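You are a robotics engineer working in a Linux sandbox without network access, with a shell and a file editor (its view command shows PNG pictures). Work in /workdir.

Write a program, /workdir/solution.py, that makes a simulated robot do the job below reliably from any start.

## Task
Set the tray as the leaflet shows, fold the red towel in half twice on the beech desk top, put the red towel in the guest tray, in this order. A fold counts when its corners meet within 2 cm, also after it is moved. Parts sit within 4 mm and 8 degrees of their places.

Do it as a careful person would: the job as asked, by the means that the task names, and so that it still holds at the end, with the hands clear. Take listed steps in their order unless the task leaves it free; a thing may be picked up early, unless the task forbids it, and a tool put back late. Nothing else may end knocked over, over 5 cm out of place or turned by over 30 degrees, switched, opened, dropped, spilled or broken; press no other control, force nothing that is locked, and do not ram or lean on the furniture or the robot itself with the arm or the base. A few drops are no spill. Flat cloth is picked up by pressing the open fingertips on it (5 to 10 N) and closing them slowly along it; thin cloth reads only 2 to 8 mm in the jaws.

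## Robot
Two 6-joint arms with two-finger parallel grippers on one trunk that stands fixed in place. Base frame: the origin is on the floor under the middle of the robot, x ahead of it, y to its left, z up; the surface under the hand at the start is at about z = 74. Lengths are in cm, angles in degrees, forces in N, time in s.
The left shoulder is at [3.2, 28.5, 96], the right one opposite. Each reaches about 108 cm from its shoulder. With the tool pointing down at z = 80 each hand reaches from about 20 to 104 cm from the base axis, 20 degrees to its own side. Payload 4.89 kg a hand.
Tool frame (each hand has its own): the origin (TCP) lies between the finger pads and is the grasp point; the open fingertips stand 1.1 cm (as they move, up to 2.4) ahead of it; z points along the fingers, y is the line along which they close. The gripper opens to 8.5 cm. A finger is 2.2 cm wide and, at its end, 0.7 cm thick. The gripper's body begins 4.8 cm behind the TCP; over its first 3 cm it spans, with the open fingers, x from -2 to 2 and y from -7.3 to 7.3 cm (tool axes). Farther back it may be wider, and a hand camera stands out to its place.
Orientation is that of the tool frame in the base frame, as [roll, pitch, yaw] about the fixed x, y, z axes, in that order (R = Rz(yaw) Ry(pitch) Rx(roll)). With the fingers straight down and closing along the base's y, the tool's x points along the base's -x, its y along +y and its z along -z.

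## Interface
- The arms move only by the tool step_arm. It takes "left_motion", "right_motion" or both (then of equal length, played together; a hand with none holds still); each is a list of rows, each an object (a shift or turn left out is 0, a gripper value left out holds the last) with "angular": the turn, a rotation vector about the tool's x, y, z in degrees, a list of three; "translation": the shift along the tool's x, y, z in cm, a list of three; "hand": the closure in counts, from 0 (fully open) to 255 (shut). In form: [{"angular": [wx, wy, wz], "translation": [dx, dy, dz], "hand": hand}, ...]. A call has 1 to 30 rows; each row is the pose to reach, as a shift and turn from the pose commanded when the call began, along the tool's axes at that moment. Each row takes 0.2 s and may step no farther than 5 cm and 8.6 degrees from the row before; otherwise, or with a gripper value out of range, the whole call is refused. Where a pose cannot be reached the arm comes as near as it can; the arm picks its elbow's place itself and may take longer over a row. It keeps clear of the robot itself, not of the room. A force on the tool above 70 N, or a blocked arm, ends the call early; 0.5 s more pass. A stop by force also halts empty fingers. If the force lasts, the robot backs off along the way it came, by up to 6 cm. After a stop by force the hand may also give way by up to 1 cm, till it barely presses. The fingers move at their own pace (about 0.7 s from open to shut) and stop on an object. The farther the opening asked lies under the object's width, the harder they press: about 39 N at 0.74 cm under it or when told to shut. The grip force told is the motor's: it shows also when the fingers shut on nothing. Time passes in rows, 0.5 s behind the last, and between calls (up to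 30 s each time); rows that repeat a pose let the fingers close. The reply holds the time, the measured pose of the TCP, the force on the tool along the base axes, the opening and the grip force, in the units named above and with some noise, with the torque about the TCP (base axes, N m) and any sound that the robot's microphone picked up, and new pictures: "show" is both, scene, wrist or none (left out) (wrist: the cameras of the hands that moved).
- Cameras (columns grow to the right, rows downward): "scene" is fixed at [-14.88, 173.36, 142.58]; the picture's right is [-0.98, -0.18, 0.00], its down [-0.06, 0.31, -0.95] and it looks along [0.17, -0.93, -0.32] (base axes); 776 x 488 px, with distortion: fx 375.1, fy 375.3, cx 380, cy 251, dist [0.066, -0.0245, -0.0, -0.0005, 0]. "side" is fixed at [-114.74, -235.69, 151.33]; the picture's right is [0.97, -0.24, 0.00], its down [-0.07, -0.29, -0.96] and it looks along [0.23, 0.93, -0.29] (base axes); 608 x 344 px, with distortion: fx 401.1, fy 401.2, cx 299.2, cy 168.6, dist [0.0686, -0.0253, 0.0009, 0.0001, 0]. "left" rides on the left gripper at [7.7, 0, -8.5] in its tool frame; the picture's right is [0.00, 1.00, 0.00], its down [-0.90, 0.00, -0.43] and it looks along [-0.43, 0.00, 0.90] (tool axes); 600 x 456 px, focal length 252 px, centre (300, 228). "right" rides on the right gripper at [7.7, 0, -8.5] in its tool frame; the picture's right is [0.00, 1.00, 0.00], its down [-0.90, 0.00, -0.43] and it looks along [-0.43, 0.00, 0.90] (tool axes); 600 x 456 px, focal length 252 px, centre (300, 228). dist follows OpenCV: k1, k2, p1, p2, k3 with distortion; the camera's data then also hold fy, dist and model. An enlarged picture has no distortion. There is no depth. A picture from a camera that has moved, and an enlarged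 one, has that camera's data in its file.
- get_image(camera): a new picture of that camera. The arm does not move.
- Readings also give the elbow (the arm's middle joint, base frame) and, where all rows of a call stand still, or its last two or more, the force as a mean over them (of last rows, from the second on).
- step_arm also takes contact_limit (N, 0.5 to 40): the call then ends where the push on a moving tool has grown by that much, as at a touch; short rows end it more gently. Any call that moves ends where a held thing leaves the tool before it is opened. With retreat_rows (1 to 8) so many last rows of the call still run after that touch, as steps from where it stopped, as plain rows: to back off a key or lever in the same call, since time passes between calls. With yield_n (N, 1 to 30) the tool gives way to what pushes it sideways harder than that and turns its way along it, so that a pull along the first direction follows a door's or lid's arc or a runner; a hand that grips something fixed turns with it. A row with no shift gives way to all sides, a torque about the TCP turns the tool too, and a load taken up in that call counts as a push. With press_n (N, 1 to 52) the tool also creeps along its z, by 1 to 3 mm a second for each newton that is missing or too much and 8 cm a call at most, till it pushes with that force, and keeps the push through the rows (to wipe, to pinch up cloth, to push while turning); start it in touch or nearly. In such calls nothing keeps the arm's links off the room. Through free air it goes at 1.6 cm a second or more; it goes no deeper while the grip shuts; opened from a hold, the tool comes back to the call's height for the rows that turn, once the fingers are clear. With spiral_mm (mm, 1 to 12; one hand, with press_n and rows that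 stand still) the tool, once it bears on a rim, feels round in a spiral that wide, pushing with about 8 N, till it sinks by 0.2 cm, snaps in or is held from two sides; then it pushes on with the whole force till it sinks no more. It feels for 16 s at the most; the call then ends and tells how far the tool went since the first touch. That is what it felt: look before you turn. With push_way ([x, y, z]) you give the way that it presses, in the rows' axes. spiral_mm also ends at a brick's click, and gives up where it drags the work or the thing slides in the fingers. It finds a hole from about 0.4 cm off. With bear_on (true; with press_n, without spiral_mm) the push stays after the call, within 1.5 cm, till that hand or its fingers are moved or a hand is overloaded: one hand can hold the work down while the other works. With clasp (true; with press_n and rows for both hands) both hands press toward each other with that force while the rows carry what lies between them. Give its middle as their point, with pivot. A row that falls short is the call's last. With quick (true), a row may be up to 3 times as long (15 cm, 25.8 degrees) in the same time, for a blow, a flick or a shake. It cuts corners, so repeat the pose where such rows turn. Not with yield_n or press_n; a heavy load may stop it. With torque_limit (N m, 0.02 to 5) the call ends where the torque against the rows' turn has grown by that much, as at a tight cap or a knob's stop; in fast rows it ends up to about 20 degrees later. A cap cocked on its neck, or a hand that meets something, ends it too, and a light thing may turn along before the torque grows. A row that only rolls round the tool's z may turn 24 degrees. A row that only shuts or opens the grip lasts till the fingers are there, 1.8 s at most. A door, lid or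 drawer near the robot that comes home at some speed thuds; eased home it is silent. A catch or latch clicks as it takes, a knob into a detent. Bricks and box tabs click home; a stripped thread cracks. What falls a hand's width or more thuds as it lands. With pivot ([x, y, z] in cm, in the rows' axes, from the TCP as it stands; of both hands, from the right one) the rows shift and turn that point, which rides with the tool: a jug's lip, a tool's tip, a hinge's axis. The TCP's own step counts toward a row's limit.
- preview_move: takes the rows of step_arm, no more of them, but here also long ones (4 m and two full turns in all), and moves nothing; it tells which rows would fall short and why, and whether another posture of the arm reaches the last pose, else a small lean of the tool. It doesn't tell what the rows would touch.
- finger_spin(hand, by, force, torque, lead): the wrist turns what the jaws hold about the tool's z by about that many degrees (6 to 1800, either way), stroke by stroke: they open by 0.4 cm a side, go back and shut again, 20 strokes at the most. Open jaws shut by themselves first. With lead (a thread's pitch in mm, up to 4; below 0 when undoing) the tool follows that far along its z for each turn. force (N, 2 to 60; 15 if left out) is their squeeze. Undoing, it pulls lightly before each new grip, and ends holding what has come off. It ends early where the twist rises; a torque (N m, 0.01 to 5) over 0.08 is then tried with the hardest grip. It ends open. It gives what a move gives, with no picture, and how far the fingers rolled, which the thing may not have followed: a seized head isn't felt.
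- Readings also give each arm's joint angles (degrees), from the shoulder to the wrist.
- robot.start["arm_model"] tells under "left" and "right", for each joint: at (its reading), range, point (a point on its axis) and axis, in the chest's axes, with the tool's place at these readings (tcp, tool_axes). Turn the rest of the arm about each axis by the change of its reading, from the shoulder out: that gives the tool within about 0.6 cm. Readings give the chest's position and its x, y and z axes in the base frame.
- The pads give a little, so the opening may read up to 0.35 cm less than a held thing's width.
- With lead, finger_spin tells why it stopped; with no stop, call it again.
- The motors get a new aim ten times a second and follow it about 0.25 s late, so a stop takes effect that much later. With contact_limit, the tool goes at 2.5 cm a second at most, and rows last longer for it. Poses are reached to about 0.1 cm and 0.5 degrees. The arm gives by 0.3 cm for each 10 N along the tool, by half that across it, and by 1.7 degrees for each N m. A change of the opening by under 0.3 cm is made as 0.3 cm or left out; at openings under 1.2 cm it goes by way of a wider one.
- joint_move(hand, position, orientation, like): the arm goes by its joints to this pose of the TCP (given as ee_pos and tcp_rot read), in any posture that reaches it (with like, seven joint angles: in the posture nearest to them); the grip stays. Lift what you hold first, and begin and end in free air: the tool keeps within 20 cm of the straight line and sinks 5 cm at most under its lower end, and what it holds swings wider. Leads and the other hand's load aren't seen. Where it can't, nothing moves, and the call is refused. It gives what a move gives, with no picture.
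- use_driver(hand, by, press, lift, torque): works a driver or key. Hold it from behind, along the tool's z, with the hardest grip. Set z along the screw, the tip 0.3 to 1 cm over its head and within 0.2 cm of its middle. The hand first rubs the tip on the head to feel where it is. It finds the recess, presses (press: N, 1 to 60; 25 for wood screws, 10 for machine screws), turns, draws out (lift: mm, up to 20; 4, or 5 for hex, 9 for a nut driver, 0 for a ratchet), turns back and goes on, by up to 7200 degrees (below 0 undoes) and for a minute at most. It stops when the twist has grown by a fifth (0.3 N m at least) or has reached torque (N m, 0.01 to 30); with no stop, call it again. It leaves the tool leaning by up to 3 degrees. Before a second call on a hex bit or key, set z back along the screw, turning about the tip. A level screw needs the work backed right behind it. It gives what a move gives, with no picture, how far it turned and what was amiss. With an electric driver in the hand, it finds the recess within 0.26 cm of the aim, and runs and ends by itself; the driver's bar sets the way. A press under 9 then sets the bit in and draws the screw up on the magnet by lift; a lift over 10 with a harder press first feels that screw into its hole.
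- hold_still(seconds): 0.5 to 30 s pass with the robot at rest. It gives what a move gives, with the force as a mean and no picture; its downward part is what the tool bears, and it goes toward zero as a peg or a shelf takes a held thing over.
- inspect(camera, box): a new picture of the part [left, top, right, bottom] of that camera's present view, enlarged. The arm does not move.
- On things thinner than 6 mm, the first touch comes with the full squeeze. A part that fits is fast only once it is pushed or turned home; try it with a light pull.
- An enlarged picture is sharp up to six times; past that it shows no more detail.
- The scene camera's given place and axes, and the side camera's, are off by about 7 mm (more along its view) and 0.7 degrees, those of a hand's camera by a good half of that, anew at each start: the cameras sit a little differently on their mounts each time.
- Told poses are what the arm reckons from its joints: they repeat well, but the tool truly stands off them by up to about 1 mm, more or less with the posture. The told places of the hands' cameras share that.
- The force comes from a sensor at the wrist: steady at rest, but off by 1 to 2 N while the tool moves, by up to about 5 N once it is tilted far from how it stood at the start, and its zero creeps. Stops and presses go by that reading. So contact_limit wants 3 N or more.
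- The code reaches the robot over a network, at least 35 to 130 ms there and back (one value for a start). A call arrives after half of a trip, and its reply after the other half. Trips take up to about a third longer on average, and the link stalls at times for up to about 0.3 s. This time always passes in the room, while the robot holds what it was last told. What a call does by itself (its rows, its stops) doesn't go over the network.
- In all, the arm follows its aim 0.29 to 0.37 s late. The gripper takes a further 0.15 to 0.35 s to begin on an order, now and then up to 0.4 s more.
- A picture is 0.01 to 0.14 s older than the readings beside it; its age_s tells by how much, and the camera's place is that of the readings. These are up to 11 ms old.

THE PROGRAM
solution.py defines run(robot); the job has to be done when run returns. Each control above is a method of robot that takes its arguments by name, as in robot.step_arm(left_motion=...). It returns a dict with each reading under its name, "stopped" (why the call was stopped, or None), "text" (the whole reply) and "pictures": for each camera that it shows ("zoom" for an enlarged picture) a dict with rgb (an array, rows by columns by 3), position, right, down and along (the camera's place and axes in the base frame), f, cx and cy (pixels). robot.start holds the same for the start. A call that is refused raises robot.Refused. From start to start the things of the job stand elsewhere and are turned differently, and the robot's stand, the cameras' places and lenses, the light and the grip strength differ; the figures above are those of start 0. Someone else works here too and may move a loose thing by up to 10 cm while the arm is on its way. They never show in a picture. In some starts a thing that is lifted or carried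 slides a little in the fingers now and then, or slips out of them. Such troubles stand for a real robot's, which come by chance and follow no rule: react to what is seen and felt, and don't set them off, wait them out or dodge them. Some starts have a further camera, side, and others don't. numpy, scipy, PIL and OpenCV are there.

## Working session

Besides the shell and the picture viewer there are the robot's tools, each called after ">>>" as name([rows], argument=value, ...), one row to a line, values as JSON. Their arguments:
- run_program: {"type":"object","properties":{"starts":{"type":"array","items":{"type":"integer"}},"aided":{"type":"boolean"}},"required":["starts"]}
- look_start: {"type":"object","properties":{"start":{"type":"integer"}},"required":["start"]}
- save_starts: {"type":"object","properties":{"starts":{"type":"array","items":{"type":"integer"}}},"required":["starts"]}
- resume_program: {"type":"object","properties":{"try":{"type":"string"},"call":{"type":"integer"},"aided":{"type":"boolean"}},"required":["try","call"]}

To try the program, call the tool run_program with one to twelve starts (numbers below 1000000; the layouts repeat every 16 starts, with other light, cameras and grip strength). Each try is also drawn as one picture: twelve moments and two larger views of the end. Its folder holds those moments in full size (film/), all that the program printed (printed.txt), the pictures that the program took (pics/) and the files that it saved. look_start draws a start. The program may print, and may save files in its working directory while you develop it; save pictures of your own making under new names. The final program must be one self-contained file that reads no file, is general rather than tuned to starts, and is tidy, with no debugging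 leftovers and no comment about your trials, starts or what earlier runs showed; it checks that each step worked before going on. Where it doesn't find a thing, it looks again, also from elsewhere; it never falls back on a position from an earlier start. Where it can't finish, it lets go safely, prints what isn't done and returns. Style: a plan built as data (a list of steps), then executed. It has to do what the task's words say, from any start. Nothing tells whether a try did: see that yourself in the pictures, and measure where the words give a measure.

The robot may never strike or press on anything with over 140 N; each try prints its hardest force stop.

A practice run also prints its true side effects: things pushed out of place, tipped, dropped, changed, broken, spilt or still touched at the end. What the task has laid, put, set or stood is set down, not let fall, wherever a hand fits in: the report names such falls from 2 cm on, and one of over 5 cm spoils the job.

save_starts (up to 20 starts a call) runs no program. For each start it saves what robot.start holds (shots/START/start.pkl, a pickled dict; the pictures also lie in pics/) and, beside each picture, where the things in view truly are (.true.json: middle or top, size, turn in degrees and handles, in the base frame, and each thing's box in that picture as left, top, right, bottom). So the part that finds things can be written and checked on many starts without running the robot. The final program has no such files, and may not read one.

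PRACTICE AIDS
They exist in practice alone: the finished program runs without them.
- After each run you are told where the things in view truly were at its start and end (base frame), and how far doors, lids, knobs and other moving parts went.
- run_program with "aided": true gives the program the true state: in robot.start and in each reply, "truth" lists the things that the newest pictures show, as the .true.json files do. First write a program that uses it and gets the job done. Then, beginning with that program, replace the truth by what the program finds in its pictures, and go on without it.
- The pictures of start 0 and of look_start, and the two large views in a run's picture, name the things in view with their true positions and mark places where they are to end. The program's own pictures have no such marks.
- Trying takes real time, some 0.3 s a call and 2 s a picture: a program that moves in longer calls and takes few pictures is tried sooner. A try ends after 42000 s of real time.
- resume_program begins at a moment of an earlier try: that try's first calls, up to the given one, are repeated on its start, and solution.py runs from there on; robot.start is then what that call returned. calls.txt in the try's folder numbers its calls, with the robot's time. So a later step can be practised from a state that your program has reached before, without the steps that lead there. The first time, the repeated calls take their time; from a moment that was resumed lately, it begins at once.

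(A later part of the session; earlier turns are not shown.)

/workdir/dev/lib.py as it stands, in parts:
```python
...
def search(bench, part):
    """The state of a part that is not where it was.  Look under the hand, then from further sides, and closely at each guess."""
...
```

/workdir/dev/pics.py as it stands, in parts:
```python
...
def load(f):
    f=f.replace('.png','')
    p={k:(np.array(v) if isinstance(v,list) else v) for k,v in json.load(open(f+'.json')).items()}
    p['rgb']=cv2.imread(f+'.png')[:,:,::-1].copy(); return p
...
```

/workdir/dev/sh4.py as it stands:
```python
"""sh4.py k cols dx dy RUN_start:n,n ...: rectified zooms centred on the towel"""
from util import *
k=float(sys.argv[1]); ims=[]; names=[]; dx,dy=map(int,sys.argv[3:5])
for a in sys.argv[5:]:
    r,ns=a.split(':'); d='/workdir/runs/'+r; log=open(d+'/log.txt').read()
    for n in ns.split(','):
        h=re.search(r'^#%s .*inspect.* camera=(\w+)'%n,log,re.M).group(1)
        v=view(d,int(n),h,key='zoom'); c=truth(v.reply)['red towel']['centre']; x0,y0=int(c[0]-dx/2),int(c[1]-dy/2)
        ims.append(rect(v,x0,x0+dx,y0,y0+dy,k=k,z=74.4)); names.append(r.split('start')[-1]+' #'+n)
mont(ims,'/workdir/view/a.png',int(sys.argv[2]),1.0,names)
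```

```bash
cd /workdir/dev && python sh4.py 13 6 24 26 058_start112:150 058_start113:166 058_start114:163 058_start115:155 058_start116:148 058_start117:170 058_start119:163 058_start120:198 058_start121:167 058_start122:168 058_start123:185; cd ..; python dev/q1.py 058_start118 v | head -30;  python dev/q1.py 058_start119 v | head -32; python dev/q1.py 058_start120 v | sed -n 14,40p
```

```text
== 058_start118
  z0 Lt 0.0 Lb 0.3 Rt 0.1 Rb 0.0
  #162 Lb(+25.0,+25.8,+0.4) t-b(-27.1,-0.3,-1.8) Rb(+25.0,-13.7,+0.0) t-b(-26.9,+0.0,-1.4)
  #164 Lb(+25.0,+25.8,+0.4) t-b(-26.9,-0.3,-2.0) Rb(+25.0,-13.7,+0.0) t-b(-26.9,+0.0,-1.5) | corners [([59.66, 25.75]), ([ 59.54, -13.5 ])] stripe 0.60
  #167 Lb(+25.0,+25.8,+0.4) t-b(-26.9,-0.3,-2.0) Rb(+25.0,-13.7,+0.0) t-b(-26.8,+0.0,-1.5)
  #168 Lb(+25.0,+25.8,+0.4) t-b(-27.7,-0.8,-0.1) Rb(+25.0,-13.7,+0.0) t-b(-27.4,+0.2,+0.9)
  #169 Lb(+25.0,+25.8,+0.4) t-b(-27.5,-1.2,+0.2) Rb(+25.0,-13.7,+0.0) t-b(-27.0,+0.2,+1.5)
  #171 Lb(+24.9,+25.9,+0.4) t-b(-27.6,-1.0,+0.5) Rb(+25.0,-13.7,+0.0) t-b(-25.8,+0.1,+0.2) | clamped [0.2, 0.2]
  #172 Lb(+23.3,+26.0,+0.5) t-b(-19.6,-1.1,+15.9) Rb(+24.0,-13.0,+0.0) t-b(-18.9,-0.5,+14.7)
  #173 Lb(-3.4,+31.3,+2.9) t-b(-2.0,-2.1,+27.6) Rb(-4.6,-8.1,+1.3) t-b(-0.4,-1.0,+27.0)
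  #174 Lb(-1.8,+31.6,-0.6) t-b(+24.1,-2.4,+3.9) Rb(-2.1,-8.0,-3.0) t-b(+25.2,-1.0,+4.1)
  #175 Lb(-1.6,+31.4,-1.3) t-b(+12.2,-2.2,+12.3) Rb(-1.2,-8.1,-3.5) t-b(+12.7,-0.9,+12.4) | tails [([60.15, 31.25]), ([58.31, -8. ])] [([0.35, 1.12]), ([-1.49, 1.13])]
  #176 Lb(-2.5,+31.0,+3.2) t-b(-3.0,-1.8,+27.3) Rb(-1.9,-8.0,+1.7) t-b(-2.6,-1.1,+26.7)
  #177 Lb(-1.2,+31.6,+0.0) t-b(+24.2,-2.5,+3.3) Rb(-2.4,-8.2,-1.9) t-b(+26.2,-0.8,+3.0)
  #178 Lb(-1.3,+31.5,+0.0) t-b(+11.9,-2.3,+11.1) Rb(-1.9,-8.0,-2.6) t-b(+13.4,-1.1,+11.6) | tails [([60.92, 31.25]), ([58.89, -8.25])] [([1.12, 1.12]), ([-0.91, 0.88])]
  #179 Lb(-2.0,+31.3,-0.6) t-b(+0.9,-1.1,+3.0) Rb(-1.4,-7.8,-3.4) t-b(+0.2,-0.4,+4.8)
  #180 Lb(-1.8,+31.3,-1.2) t-b(+0.6,-1.4,+3.7) Rb(-1.5,-7.8,-3.4) t-b(+0.2,+0.1,+5.9)
  #181 Lb(-1.6,+31.3,-1.4) t-b(-0.1,-1.0,+0.8) Rb(-1.6,-7.8,-3.4) t-b(-0.1,-0.3,+2.3) | 0.488 [66.8 11.3] [13.5 39.1] -1.0 [13.4 11.5 40. 39. ] even 0.58 | SETBACK the towel does not lie as it should | flat? share 0.48 [13.4 38.8]
  spread the towel out
== 058_start119
  z0 Lt 0.0 Lb 1.1 Rt 0.2 Rb 0.0
  #121 Lb(+24.7,+25.7,+1.0) t-b(-26.4,-0.4,-2.5) Rb(+24.9,-13.4,+0.0) t-b(-27.3,-0.5,-0.9)
  #123 Lb(+24.6,+25.7,+1.0) t-b(-26.1,-0.5,-2.6) Rb(+24.8,-13.4,+0.0) t-b(-27.3,-0.5,-0.9) | corners [([54.65, 25.75]), ([ 54.55, -13.75])] stripe 0.57
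  #127 Lb(+24.6,+25.7,+1.0) t-b(-27.2,-0.4,-0.8) Rb(+24.8,-13.4,+0.0) t-b(-27.6,-0.4,+0.2)
  #128 Lb(+24.6,+25.7,+1.0) t-b(-26.8,-0.2,-0.7) Rb(+24.8,-13.4,+0.0) t-b(-27.4,-0.4,+0.5)
  #130 Lb(+24.6,+25.7,+1.0) t-b(-27.1,-0.2,-0.1) Rb(+24.8,-13.4,+0.0) t-b(-27.3,-0.4,+0.8) | clamped [0.19, 0.19]
  #131 Lb(+22.2,+25.6,+1.0) t-b(-18.3,-0.1,+15.4) Rb(+22.8,-13.1,+0.0) t-b(-19.0,-0.6,+16.3)
  #132 Lb(-4.2,+30.4,+3.1) t-b(-1.1,-0.4,+27.3) Rb(-3.4,-8.8,+2.8) t-b(-2.0,-0.4,+27.6)
  #133 Lb(-1.9,+29.5,-2.2) t-b(+24.4,+0.5,+5.3) Rb(-1.9,-9.9,-0.1) t-b(+24.2,+0.7,+3.4)
  #134 Lb(-1.3,+29.2,-3.1) t-b(+12.0,+0.8,+14.0) Rb(-1.9,-9.9,-0.1) t-b(+12.5,+0.8,+10.9) | tails [([53.4, 29.5]), ([55.27, -9.75])] [([-1.4 , -0.75]), ([ 0.47, -0.5 ])]
  #135 Lb(-1.4,+29.3,-3.2) t-b(-1.9,+0.1,+5.5) Rb(-2.2,-9.8,-0.3) t-b(+0.7,+0.1,+2.5)
  #136 Lb(-1.5,+29.3,-3.1) t-b(-1.7,-0.4,+5.4) Rb(-2.5,-9.8,-0.4) t-b(+0.9,+0.3,+3.1)
  #137 Lb(-1.5,+29.3,-3.1) t-b(-0.4,-0.1,+0.6) Rb(-2.4,-9.8,-0.7) t-b(-0.1,+0.1,+0.4) | 0.483 [61.2 10.1] [13.2 39.5] 1.9 [12.1 13.2 39.9 39.5] even 0.62 | corners [([53.62, 29.75]), ([54.72, -9.75])]
  #141 Lb(-0.5,+29.3,-3.3) t-b(-0.2,+0.1,+1.1) Rb(-2.4,-9.8,-0.7) t-b(-0.1,+0.1,+0.4)
  #142 Lb(-0.9,+29.3,-1.6) t-b(-0.1,+0.1,+2.1) Rb(-2.4,-9.8,-0.7) t-b(-0.1,+0.1,+0.4)
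  #143 Lb(-0.6,+29.4,-1.5) t-b(+0.1,-0.1,+2.2) Rb(-2.4,-9.8,-0.7) t-b(-0.1,+0.1,+0.4)
  #145 Lb(-0.8,+29.5,-1.0) t-b(+0.4,-0.6,+1.4) Rb(-2.4,-9.8,-0.8) t-b(-0.1,+0.1,+0.4) | clamped [0.3]
  #146 Lb(-0.8,+29.4,-1.0) t-b(+0.4,-0.5,+1.4) Rb(-2.4,-9.8,-0.8) t-b(-0.1,+0.1,+0.4) | scooped 0.19
  #150 Lb(-0.2,+11.8,+3.7) t-b(+0.8,-1.8,+10.3) Rb(-2.5,-9.7,-0.8) t-b(-0.1,+0.0,+0.4)
  #151 Lb(-0.2,+11.9,+3.8) t-b(+0.8,-1.9,+10.2) Rb(-2.5,-9.7,-0.8) t-b(-0.1,+0.0,+0.4)
  #152 Lb(-0.3,+0.4,+0.4) t-b(+1.2,-9.5,+1.0) Rb(-2.6,-9.5,-0.5) t-b(+0.0,-0.1,+0.6)
  #153 Lb(-0.3,+0.4,+0.4) t-b(+1.2,-9.5,+1.0) Rb(-2.5,-9.6,-0.5) t-b(-0.1,-0.1,+0.6)
  #155 Lb(+0.3,+0.7,+0.5) t-b(+0.3,-9.9,+0.7) Rb(-2.5,-9.6,-0.6) t-b(-0.1,-0.1,+0.6) | variant 0 1
  #157 Lb(+0.6,+0.4,+0.5) t-b(+0.0,-9.6,+0.7) Rb(-2.5,-9.6,-0.6) t-b(-0.1,-0.1,+0.5)
  #158 Lb(+0.7,+0.4,+0.5) t-b(-0.1,-9.6,+0.7) Rb(-2.5,-9.6,-0.6) t-b(-0.1,-0.1,+0.5)
  #159 Lb(+0.0,-0.1,+0.7) t-b(+2.4,-9.0,+0.7) Rb(-2.5,-9.6,-0.7) t-b(-0.1,-0.2,+0.4)
  #160 Lb(+0.0,-0.2,+0.8) t-b(+2.1,-9.0,+0.6) Rb(-2.5,-9.6,-0.6) t-b(-0.1,-0.2,+0.3)
  #162 Lb(-0.8,-0.4,+0.8) t-b(+2.3,-9.0,+1.1) Rb(-2.5,-9.6,-0.7) t-b(-0.1,-0.2,+0.3) | 0.245 [61.4 0.3] [13.2 19.5] -0.7 [13.5 13.3 19.5 20. ] even 0.52
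  #166 Lb(-0.8,-0.4,+0.8) t-b(+2.5,-8.9,+0.9) Rb(-2.7,-9.6,+0.5) t-b(+0.1,-0.2,+0.1)
  #167 Lb(-0.8,-0.4,+0.8) t-b(+2.5,-8.9,+0.9) Rb(-2.6,-9.6,+0.7) t-b(+0.1,-0.2,+0.1)
  #169 Lb(-1.0,-0.4,+0.9) t-b(+2.1,-9.3,+0.5) Rb(-2.5,-9.6,+1.1) t-b(+0.1,-0.2,+0.1) | clamped [0.27] | SETBACK the jaws did not close on all layers of the towel
  #171 Lb(-2.2,+30.3,-1.3) t-b(+0.4,-0.6,+4.2) Rb(-2.1,-8.9,-0.8) t-b(+0.6,+0.0,+3.5)
  #172 Lb(-2.0,+30.3,-1.5) t-b(-0.1,-0.3,+0.4) Rb(-2.1,-8.9,-0.8) t-b(-0.5,-0.1,+0.9) | 0.485 [61.6 10.6] [13.2 39.2] 0.4 [13. 13.2 39.8 39. ] even 0.61 | corners [([54.47, 30. ]), ([54.63, -9. ])]
  #177 Lb(-2.7,+30.2,+0.5) t-b(+0.0,-0.2,+0.1) Rb(-2.1,-8.9,-0.8) t-b(-0.5,-0.1,+0.9)
  #178 Lb(-2.1,+30.2,+0.5) t-b(-0.3,-0.1,+0.3) Rb(-2.1,-8.9,-0.8) t-b(-0.5,-0.1,+0.9)
  #180 Lb(-2.1,+30.2,+0.9) t-b(-0.4,-0.1,+0.2) Rb(-2.1,-8.9,-0.8) t-b(-0.5,-0.1,+0.9) | clamped [0.28] | scooped 0.25
  #185 Lb(-1.2,+10.4,+15.9) t-b(-0.5,-0.1,-0.3) Rb(-2.1,-8.3,-0.7) t-b(-0.4,-0.2,+0.9)
  #187 ALL 3.0 @(-2.1,-8.4,-0.7) Rt(-0.3,-0.1,+0.4) Lt(+1.0,-0.6,+2.6) Lb(+1.5,-1.0,+2.4)
  #190 ALL 3.0 @(-2.2,-8.3,-0.8) Rt(-0.3,-0.1,+0.2) Lt(+1.0,-0.8,+2.6) Lb(+1.4,-1.2,+2.4) | variant 0 1
  #193 ALL 3.0 @(-2.2,-8.3,-0.8) Rt(-0.3,-0.1,+0.3) Lt(+1.0,-0.8,+2.6) Lb(+1.4,-1.2,+2.4)
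  #194 ALL 4.3 @(-2.2,-8.3,-0.8) Rt(-0.4,-0.2,+0.9) Lt(+0.7,-1.2,+3.4) Lb(+1.8,-1.4,+3.6)
  #195 ALL 2.4 @(-2.2,-8.3,-0.8) Rt(-0.5,-0.2,+0.7) Lt(+0.1,-1.9,+0.9) Lb(+1.4,-1.4,+1.4)
  #197 ALL 2.4 @(-2.2,-8.3,-0.8) Rt(-0.5,-0.2,+0.7) Lt(-0.3,-2.2,+0.8) Lb(+0.9,-1.7,+1.2) | 0.245 [61.4 -0.2] [13.7 19.5] 0.1 [13.8 13.8 18.4 19.6] even 0.53
  #201 ALL 2.2 @(-2.4,-8.3,+0.4) Rt(-0.2,-0.2,+0.2) Lt(-0.1,-2.2,+0.0) Lb(+1.1,-1.7,+0.2)
  #202 ALL 2.8 @(-1.5,-7.8,+0.8) Rt(-0.8,-0.7,+0.6) Lt(-0.7,-2.7,+0.5) Lb(+0.4,-2.2,+0.3)
  #204 ALL 3.1 @(-1.4,-7.7,+0.5) Rt(-1.1,-0.9,+0.4) Lt(-0.9,-2.9,+0.5) Lb(+0.1,-2.4,+0.3) | clamped [0.36]
  #205 ALL 3.1 @(+8.6,-10.2,+24.7) Rt(-0.5,+0.0,+1.4) Lt(-0.1,-1.4,+2.8) Lb(+0.6,-1.5,+1.7)
  #206 ALL 3.2 @(+26.8,-42.6,+25.2) Rt(-0.2,+0.6,+1.3) Lt(-1.2,+0.1,+3.0) Lb(-1.3,-0.9,+1.9)
  #207 ALL 3.2 @(+26.8,-42.6,+25.2) Rt(-0.2,+0.6,+1.3) Lt(-1.2,+0.1,+3.0) Lb(-1.3,-1.0,+1.9)
  #208 ALL 3.2 @(+9.2,-31.5,+1.8) Rt(-0.5,+0.8,+1.0) Lt(-2.0,+0.6,+2.4) Lb(-1.8,-0.6,+1.6)
  #210 ALL 3.3 @(+9.3,-31.7,+1.8) Rt(-0.4,+0.6,+1.3) Lt(-1.9,+0.4,+2.7) Lb(-1.7,-0.3,+1.8)
  #211 ALL 2.6 @(+8.5,-31.0,+0.7) Rt(-0.5,+0.8,+0.3) Lt(-2.3,+1.0,+0.7) Lb(-1.6,-0.1,+0.6) | 0.272 [ 73.3 -38. ] [19.8 14.6] -5.7 [20.6 18.5 14.3 15.1] even 0.52
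```

View /workdir/view/a.png

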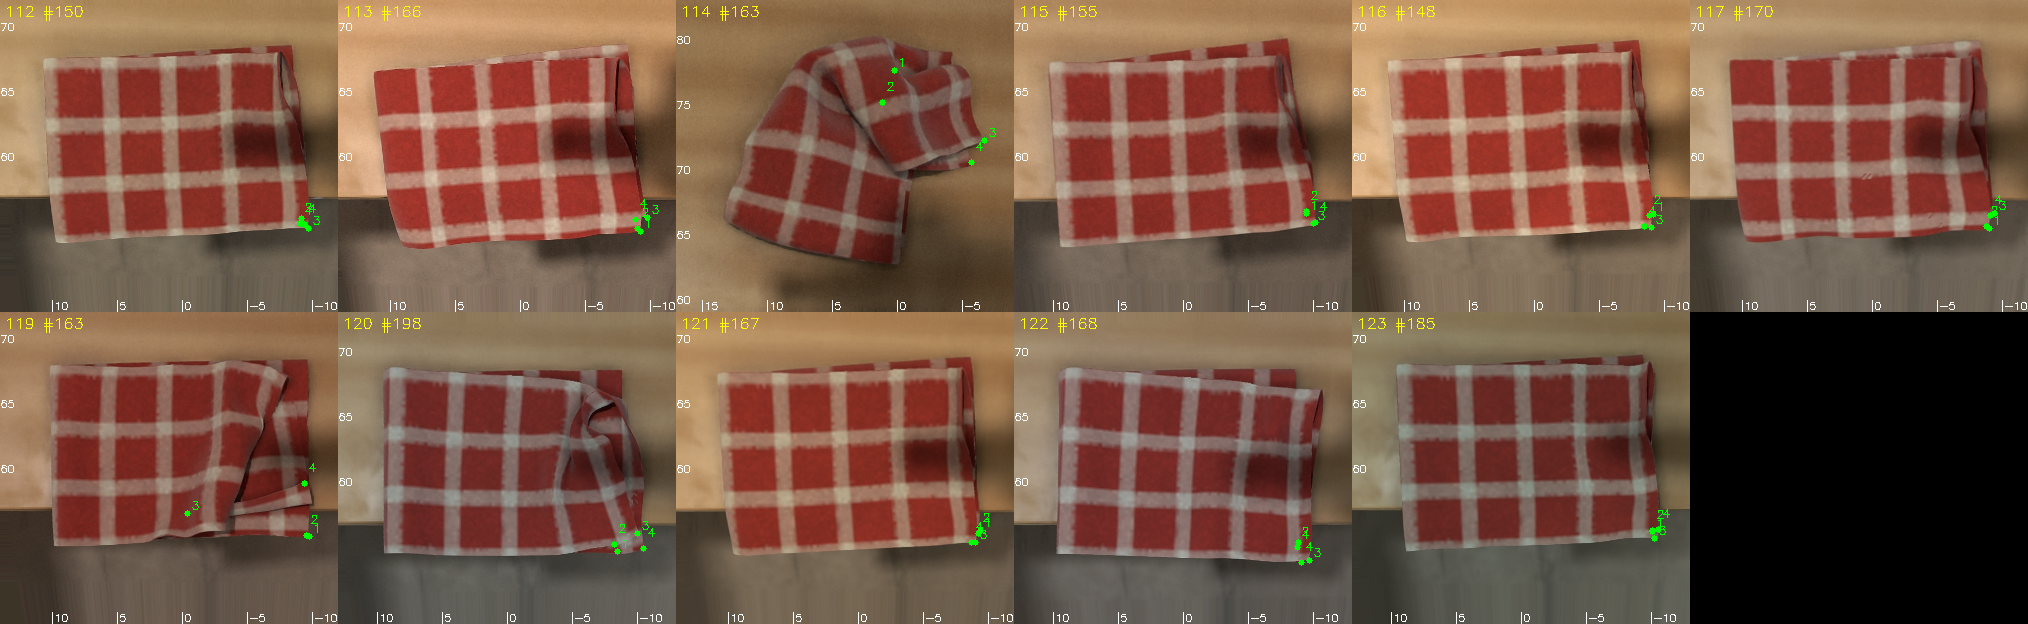

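```bash
cd /workdir && cat > dev/q2.py <<'E'
"""clamp traces: corner (x-front, z) at: jut, under, risen, advanced, closed"""
import re,ast,glob,sys,numpy as np,pickle
rows=[]
for f in sorted(sum((glob.glob('/workdir/runs/%s*/log.txt'%a) for a in sys.argv[2:]),[])):
    L=open(f).read().split('\n'); front=57.3 if pickle.load(open(f[:-7]+'state.pkl','rb'))['front']<60 else 62.3
    T={}; n=0; step=''; last=None
    for l in L:
        m=re.match(r'#(\d+)',l)
        if m: n=int(m.group(1)); T[n]=last
        m=re.search(r'^ +towel (\[\[.*\]\])',l)
        if m: last=T[n]=np.array(ast.literal_eval(m.group(1)))-(front,0,74.1)
        if l.startswith('STEP'): step=l[5:]
        if 'clamped' in l and re.match(sys.argv[1],step):
            rd=ast.literal_eval(l.split('clamped')[1].strip()); C=T[n-5]
            if len(rd)==2: ks=list(zip(sorted(np.argsort(C[:,0])[:2],key=lambda k:-C[k,1]),rd))
            elif 'again' in step: ks=[(k,rd[0]) for k in np.argsort(-C[:,1])[:2]]
            else: ks=[(k,rd[0]) for k in range(4)]
            for k,r in ks:
                s=' '.join('(%+.1f,%+.1f)'%tuple(T[n-j][k,[0,2]]) for j in (5,4,3,2,0))
                rows.append((C[k,2] if len(rd)==2 else 0,'%s dy %+.1f read %.2f c%d %s #%d'%(s,T[n][k,1]-C[k,1],r,k,f.split('/')[-2],n)))
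for r in sorted(rows,key=lambda r:r[0]): print(r[1])
E
python dev/q2.py "smooth|fold it in half$" 055 058 | head -64; echo;  python dev/q2.py "fold it in half again" 058; grep -A22 "STEP lay it" runs/058_start112/log.txt | grep "^#" | cut -c1-150
```

```text
(-1.1,-1.6) (-1.1,-1.7) (-1.6,-0.3) (-1.0,+0.2) (-1.5,+0.6) dy +0.3 read 0.16 c0 055_start110 #119
(-1.8,-1.6) (-1.7,-1.7) (-2.7,+0.1) (-2.6,+0.5) (-2.5,+0.8) dy +0.2 read 0.20 c2 058_start117 #140
(-1.9,-1.6) (-1.9,-1.6) (-2.7,+0.3) (-2.5,+0.6) (-2.7,+0.9) dy -0.6 read 0.20 c3 058_start118 #171
(-1.5,-1.6) (-1.5,-1.6) (-2.6,+0.2) (-2.2,+0.3) (-2.5,+0.9) dy +0.3 read 0.19 c3 058_start119 #130
(-2.3,-1.6) (-2.3,-1.6) (-2.8,+0.9) (-2.5,+1.8) (-2.8,+0.8) dy -0.6 read 0.20 c3 058_start121 #134
(-1.6,-1.5) (-1.4,-1.6) (-2.4,+0.5) (-2.3,+0.7) (-2.4,+1.1) dy -0.5 read 0.20 c3 055_start107 #155
(-1.7,-1.5) (-1.7,-1.5) (-2.4,+0.2) (-2.1,+0.3) (-2.2,+0.7) dy +0.1 read 0.16 c2 058_start114 #114
(-2.1,-1.5) (-2.1,-1.5) (-2.9,+0.3) (-2.7,+0.5) (-2.7,+0.9) dy +0.2 read 0.19 c0 058_start116 #118
(-1.9,-1.5) (-1.8,-1.5) (-2.4,+0.9) (-2.0,+1.5) (-0.8,+0.2) dy +0.1 read 0.20 c0 058_start118 #171
(-1.9,-1.5) (-1.8,-1.5) (-2.3,+0.4) (-2.5,+0.5) (-2.6,+0.9) dy -0.3 read 0.17 c3 058_start120 #165
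(-2.0,-1.5) (-2.0,-1.5) (-2.8,+0.3) (-2.3,+0.9) (-2.5,+0.9) dy +0.2 read 0.15 c3 058_start122 #138
(-1.3,-1.4) (-1.2,-1.5) (-1.9,+0.2) (-1.7,+0.3) (-2.1,+0.7) dy +0.0 read 0.16 c3 055_start110 #119
(-1.7,-1.3) (-1.7,-1.3) (-2.3,+0.5) (-2.2,+0.6) (-2.2,+0.7) dy +0.0 read 0.16 c0 058_start112 #117
(-2.2,-1.3) (-2.2,-1.3) (-2.8,+0.3) (-2.6,+0.5) (-2.6,+0.8) dy -0.3 read 0.21 c1 058_start113 #135
(-2.0,-1.3) (-2.0,-1.3) (-2.5,+0.2) (-2.4,+0.7) (-2.5,+0.8) dy +0.2 read 0.16 c0 058_start114 #134
(-2.1,-1.2) (-2.1,-1.2) (-2.6,+0.3) (-2.4,+0.4) (-2.4,+0.7) dy -0.2 read 0.21 c3 058_start112 #117
(-2.1,-1.2) (-2.1,-1.2) (-2.6,+0.2) (-2.5,+0.4) (-2.5,+0.8) dy -0.1 read 0.20 c3 058_start114 #134
(-2.0,-1.2) (-2.0,-1.2) (-2.5,+0.2) (-2.5,+0.3) (-2.5,+0.8) dy -0.1 read 0.16 c3 058_start115 #122
(-1.5,-1.2) (-1.3,-1.4) (-2.0,+0.1) (-1.6,+0.2) (-2.0,+0.7) dy +0.0 read 0.19 c2 058_start119 #110
(-2.0,-1.2) (-2.0,-1.3) (-2.4,+1.1) (-2.3,+1.1) (-2.5,+1.0) dy +0.5 read 0.20 c1 058_start120 #144
(-1.8,-1.1) (-1.7,-1.4) (-2.6,+0.3) (-2.5,+0.6) (-2.5,+1.0) dy -0.5 read 0.20 c3 055_start108 #108
(-2.6,-1.1) (-2.6,-1.1) (-3.0,+0.6) (-2.7,+1.0) (-2.8,+0.9) dy +0.3 read 0.20 c0 058_start121 #134
(-2.2,-1.1) (-2.2,-1.1) (-2.5,+0.4) (-2.4,+0.5) (-2.4,+0.8) dy +0.1 read 0.15 c0 058_start122 #138
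(-2.1,-1.1) (-2.1,-1.2) (-2.6,+0.3) (-2.4,+0.8) (-2.3,+0.9) dy +0.2 read 0.19 c0 058_start123 #151
(-2.4,-1.0) (-2.5,-1.0) (-2.8,+0.8) (-2.6,+0.9) (-2.7,+0.6) dy +0.1 read 0.20 c0 055_start107 #155
(-2.0,-1.0) (-2.1,-1.0) (-2.4,+0.1) (-2.4,+0.3) (-2.4,+0.8) dy +0.2 read 0.20 c0 055_start108 #108
(-1.9,-1.0) (-1.9,-1.1) (-2.3,+0.1) (-2.2,+0.4) (-2.1,+0.8) dy -0.2 read 0.16 c2 055_start110 #187
(-2.3,-1.0) (-2.1,-1.3) (-2.7,+0.2) (-2.3,+0.4) (-2.4,+0.8) dy +0.1 read 0.20 c2 058_start121 #114
(-2.1,-0.9) (-1.8,-1.2) (-2.4,+0.2) (-1.9,+0.2) (-2.1,+0.7) dy +0.0 read 0.20 c2 055_start100 #104
(-1.9,-0.9) (-1.7,-1.2) (-2.1,+0.2) (-1.2,+0.1) (-1.8,+0.6) dy +0.3 read 0.15 c2 055_start103 #108
(-2.3,-0.9) (-2.3,-0.9) (-2.6,+0.3) (-2.6,+0.6) (-2.6,+0.8) dy -0.3 read 0.21 c0 058_start113 #114
(-2.5,-0.9) (-2.5,-0.9) (-2.8,+0.2) (-2.6,+0.5) (-2.5,+0.8) dy +0.1 read 0.19 c0 058_start119 #130
(-2.3,-0.8) (-2.3,-1.0) (-2.6,+0.4) (-2.1,+0.5) (-2.4,+0.9) dy -0.1 read 0.21 c2 055_start106 #101
(-2.3,-0.8) (-2.2,-1.0) (-2.5,+0.2) (-2.4,+0.4) (-2.4,+0.8) dy +0.1 read 0.21 c1 055_start106 #101
(-2.3,-0.8) (-2.3,-0.8) (-2.6,+0.0) (-2.5,+0.2) (-2.4,+0.7) dy +0.1 read 0.21 c2 058_start113 #135
(-2.1,-0.8) (-2.2,-0.8) (-2.5,+0.1) (-2.2,+0.4) (-2.1,+0.7) dy -0.1 read 0.16 c0 058_start115 #122
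(-2.4,-0.8) (-2.2,-1.2) (-2.6,+0.3) (-2.4,+0.8) (-2.5,+0.9) dy +0.3 read 0.20 c3 058_start117 #120
(-2.1,-0.7) (-2.2,-0.9) (-2.5,+0.2) (-2.3,+0.4) (-2.3,+0.7) dy -0.2 read 0.15 c2 055_start102 #97
(-1.6,-0.7) (-1.5,-1.1) (-2.1,+0.4) (-1.5,+0.9) (-2.0,+0.8) dy +0.8 read 0.20 c0 055_start104 #141
(-2.1,-0.7) (-1.9,-1.1) (-2.2,+0.3) (-1.6,+1.2) (-1.4,+0.5) dy +0.3 read 0.20 c2 055_start105 #99
(-1.7,-0.7) (-1.6,-0.9) (-2.0,+0.0) (-1.8,+0.3) (-1.9,+0.6) dy +0.0 read 0.19 c2 058_start116 #98
(-2.4,-0.7) (-2.3,-1.2) (-2.8,+0.7) (-2.3,+0.7) (-2.4,+0.9) dy -0.4 read 0.17 c2 058_start120 #144
(-2.4,-0.6) (-2.5,-0.6) (-2.6,+0.3) (-2.5,+0.5) (-2.4,+0.9) dy -0.1 read 0.20 c0 058_start117 #120
(-2.5,-0.6) (-2.5,-0.7) (-2.5,+0.8) (-2.2,+1.4) (-2.5,+0.8) dy -0.1 read 0.20 c1 058_start117 #140
(-2.1,-0.6) (-2.2,-0.7) (-2.2,+1.0) (-1.8,+1.6) (-2.0,+0.9) dy +0.0 read 0.19 c2 058_start123 #131
(-2.4,-0.5) (-2.4,-0.7) (-2.5,+1.0) (-2.2,+1.4) (-2.4,+0.8) dy -0.2 read 0.19 c1 055_start109 #152
(-2.6,-0.5) (-2.6,-0.6) (-2.7,+0.2) (-2.4,+0.4) (-2.4,+0.9) dy +0.0 read 0.19 c1 058_start122 #118
(-2.3,-0.4) (-2.3,-0.7) (-2.4,+0.6) (-1.9,+0.7) (-2.1,+0.8) dy -0.5 read 0.16 c3 055_start104 #141
(-2.5,-0.4) (-2.6,-0.4) (-2.5,+0.9) (-2.3,+1.2) (-2.6,+0.9) dy -0.3 read 0.22 c2 055_start111 #99
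(-2.1,-0.4) (-2.1,-0.4) (-2.2,+0.3) (-2.1,+0.5) (-2.1,+0.7) dy -0.2 read 0.16 c2 058_start112 #97
(-2.7,-0.4) (-2.7,-0.4) (-2.7,+0.5) (-2.6,+0.6) (-2.5,+0.8) dy +0.0 read 0.20 c0 058_start120 #165
(-2.6,-0.4) (-2.5,-0.7) (-2.6,+0.7) (-2.3,+0.9) (-2.3,+0.7) dy +0.1 read 0.19 c1 058_start123 #131
(-2.4,-0.3) (-2.5,-0.5) (-2.5,+0.4) (-2.3,+0.5) (-2.3,+0.8) dy +0.2 read 0.19 c1 058_start116 #98
(-2.4,-0.3) (-2.4,-0.5) (-2.5,+0.6) (-2.3,+1.1) (-2.4,+0.8) dy +0.2 read 0.19 c1 058_start119 #110
(-2.5,-0.3) (-2.5,-0.6) (-2.6,+0.4) (-2.4,+0.6) (-2.4,+0.8) dy +0.2 read 0.20 c1 058_start121 #114
(-2.4,-0.2) (-2.4,-0.2) (-2.3,+0.4) (-2.2,+0.6) (-2.2,+0.8) dy +0.1 read 0.20 c1 055_start100 #104
(-2.9,-0.2) (-2.8,-0.5) (-2.8,+0.6) (-2.7,+0.9) (-2.8,+0.9) dy +0.2 read 0.20 c1 055_start102 #97
(-2.5,-0.2) (-2.5,-0.5) (-2.6,+0.7) (-2.4,+1.0) (-2.6,+0.9) dy +0.4 read 0.19 c2 055_start109 #152
(-2.5,-0.2) (-2.2,-1.4) (-2.7,+1.0) (-2.5,+1.5) (-2.7,+1.0) dy +0.3 read 0.22 c1 055_start111 #99
(-2.2,-0.2) (-2.3,-0.5) (-2.3,+0.6) (-2.2,+0.8) (-2.3,+0.7) dy +0.2 read 0.20 c1 058_start114 #114
(-2.5,-0.1) (-2.6,-0.2) (-2.5,+0.9) (-2.3,+1.3) (-2.5,+0.9) dy +0.2 read 0.19 c1 055_start103 #108
(-2.1,-0.1) (-2.1,-0.2) (-2.0,+0.7) (-1.8,+1.0) (-2.0,+0.7) dy +0.1 read 0.16 c1 058_start115 #102
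(-2.1,-0.1) (-2.1,-0.1) (-1.9,+0.9) (-1.7,+1.1) (-1.8,+0.8) dy +0.3 read 0.16 c3 058_start123 #151
(-2.7,+0.0) (-2.7,-0.1) (-2.8,+0.3) (-2.4,+0.4) (-2.3,+0.7) dy +0.1 read 0.20 c2 058_start118 #151

(-2.5,-1.4) (-2.5,-1.4) (-3.0,+0.7) (-2.9,+0.9) (-2.8,+1.1) dy -0.1 read 0.23 c2 058_start112 #135
(-2.5,-0.4) (-2.5,-0.4) (-2.5,+0.8) (-2.4,+1.0) (-2.4,+1.1) dy +0.0 read 0.23 c3 058_start112 #135
(-2.4,-1.0) (-2.4,-1.1) (-2.8,+0.5) (-2.7,+0.7) (-2.6,+1.0) dy -0.1 read 0.29 c0 058_start113 #150
(-2.3,-0.4) (-2.3,-0.4) (-2.4,+0.6) (-2.4,+0.8) (-2.4,+1.1) dy -0.1 read 0.29 c1 058_start113 #150
(-2.0,-1.7) (-1.8,-1.7) (-2.8,+0.5) (-2.8,+0.8) (-2.8,+1.1) dy -0.1 read 0.24 c2 058_start114 #149
(-2.6,-0.5) (-2.6,-0.4) (-2.6,+0.7) (-2.6,+0.9) (-2.6,+1.1) dy +0.0 read 0.24 c3 058_start114 #149
(-2.6,-0.6) (-2.6,-0.6) (-2.7,+0.6) (-2.6,+0.9) (-2.6,+1.2) dy -0.1 read 0.28 c3 058_start115 #137
(-2.6,-0.9) (-2.6,-0.9) (-2.9,+0.5) (-2.7,+0.8) (-2.6,+1.1) dy +0.0 read 0.28 c2 058_start115 #137
(-2.1,-1.5) (-2.1,-1.5) (-2.8,+0.5) (-2.6,+0.7) (-2.5,+1.1) dy +0.0 read 0.28 c2 058_start116 #133
(-2.5,+0.2) (-2.5,+0.2) (-2.5,+0.8) (-2.3,+1.0) (-2.4,+1.1) dy +0.0 read 0.28 c3 058_start116 #133
(-2.5,-0.8) (-2.5,-0.8) (-2.6,+0.5) (-2.5,+0.7) (-2.5,+1.0) dy +0.0 read 0.29 c0 058_start117 #155
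(-2.4,+0.4) (-2.4,+0.4) (-2.3,+0.9) (-2.2,+1.1) (-2.3,+1.1) dy +0.0 read 0.29 c1 058_start117 #155
(-1.5,-3.1) (-0.5,-3.3) (-0.9,-1.6) (-0.6,-1.5) (-0.8,-1.0) dy +0.2 read 0.30 c2 058_start119 #145
(-1.9,-2.5) (-0.7,-2.2) (-1.0,+0.5) (-0.5,+0.7) (-0.4,+0.4) dy -0.3 read 0.30 c3 058_start119 #145
(-2.0,-1.5) (-2.0,-1.5) (-2.7,+0.5) (-2.1,+0.5) (-2.1,+0.9) dy -0.1 read 0.28 c2 058_start120 #180
(-2.1,-1.1) (-2.1,-1.1) (-2.7,+0.6) (-2.4,+0.8) (-2.5,+1.1) dy +0.1 read 0.28 c3 058_start120 #180
(-2.1,-1.3) (-2.1,-1.3) (-2.7,+0.5) (-2.5,+0.8) (-2.5,+1.1) dy +0.0 read 0.28 c2 058_start121 #149
(-2.6,-0.1) (-2.6,-0.2) (-2.6,+0.7) (-2.5,+1.1) (-2.5,+1.2) dy +0.0 read 0.28 c3 058_start121 #149
(-2.4,-0.9) (-2.4,-0.9) (-2.6,+0.6) (-2.4,+0.8) (-2.5,+1.0) dy +0.0 read 0.25 c2 058_start122 #153
(-2.3,-0.6) (-2.3,-0.6) (-2.4,+0.7) (-2.2,+0.9) (-2.3,+1.1) dy +0.0 read 0.25 c3 058_start122 #153
(-3.1,-0.9) (-3.2,-1.1) (-3.2,+1.6) (-3.0,+1.7) (-3.2,+1.6) dy -0.1 read 1.32 c3 058_start123 #166
(-2.3,-2.9) (-0.5,-3.3) (-1.2,-1.6) (-0.6,-1.6) (-0.6,-1.4) dy +0.4 read 1.32 c2 058_start123 #166
#151 840s step_arm t=367.6 | r22 [50.93, -10.35, 75.06] [-107.0, 0.0, -67.6] F[-0.6, 3.7, -0.3] o5.52 g0 
#152 841s step_arm t=369.0 | r4 [55.45, -8.44, 75.15] [-107.2, 0.1, -67.7] F[-3.6, 1.7, -0.2] o5.57 g1 show=wrist
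#153 845s step_arm t=371.0 | r7 [54.76, -8.78, 77.25] [-107.1, 0.1, -67.6] F[0.1, 3.2, -0.7] o5.52 g0 show=wrist
#154 849s step_arm t=372.2 | r3 [55.45, -8.46, 77.26] [-107.2, 0.1, -67.7] F[-2.0, 1.8, -0.8] o5.57 g1 show=wrist
#155 855s step_arm t=374.9 | r10 [54.45, -8.86, 75.35] [-107.0, -0.1, -67.8] F[-6.4, 1.1, 2.3] o1.31 g0 
#156 860s step_arm t=376.3 | r2 [54.56, -8.83, 75.46] [-106.7, -0.2, -67.8] F[-3.1, 3.0, 4.7] o0.39 g41 show=wrist
#157 878s step_arm t=380.3 | r17 [65.38, -11.55, 100.81] [-158.8, -29.0, -62.5] F[0.7, 1.4, -0.3] o0.39 g42 show=wrist
#158 895s step_arm t=384.4 | r17 [84.35, -45.35, 101.19] [-153.6, -39.1, -135.0] F[0.2, 0.8, 0.0] o0.39 g41 show=wrist
#159 896s inspect camera=scene box=[628, 208, 764, 305]
#160 917s step_arm t=388.6 | r18 [65.35, -35.22, 77.38] [-130.5, -30.6, -148.5] F[3.3, -3.2, 7.2] o0.44 g42 show=wrist
#161 918s inspect camera=scene box=[593, 245, 690, 314]
#162 928s step_arm t=390.5 | r6 [66.36, -35.94, 78.16] [-131.3, -31.0, -148.0] F[0.3, 0.0, 0.2] o3.47 g0 show=wrist
#163 936s step_arm t=393.4 | r11 [65.64, -30.1, 89.25] [-131.3, -31.0, -148.0] F[-0.3, 0.7, 0.7] o3.47 g0 show=wrist
```

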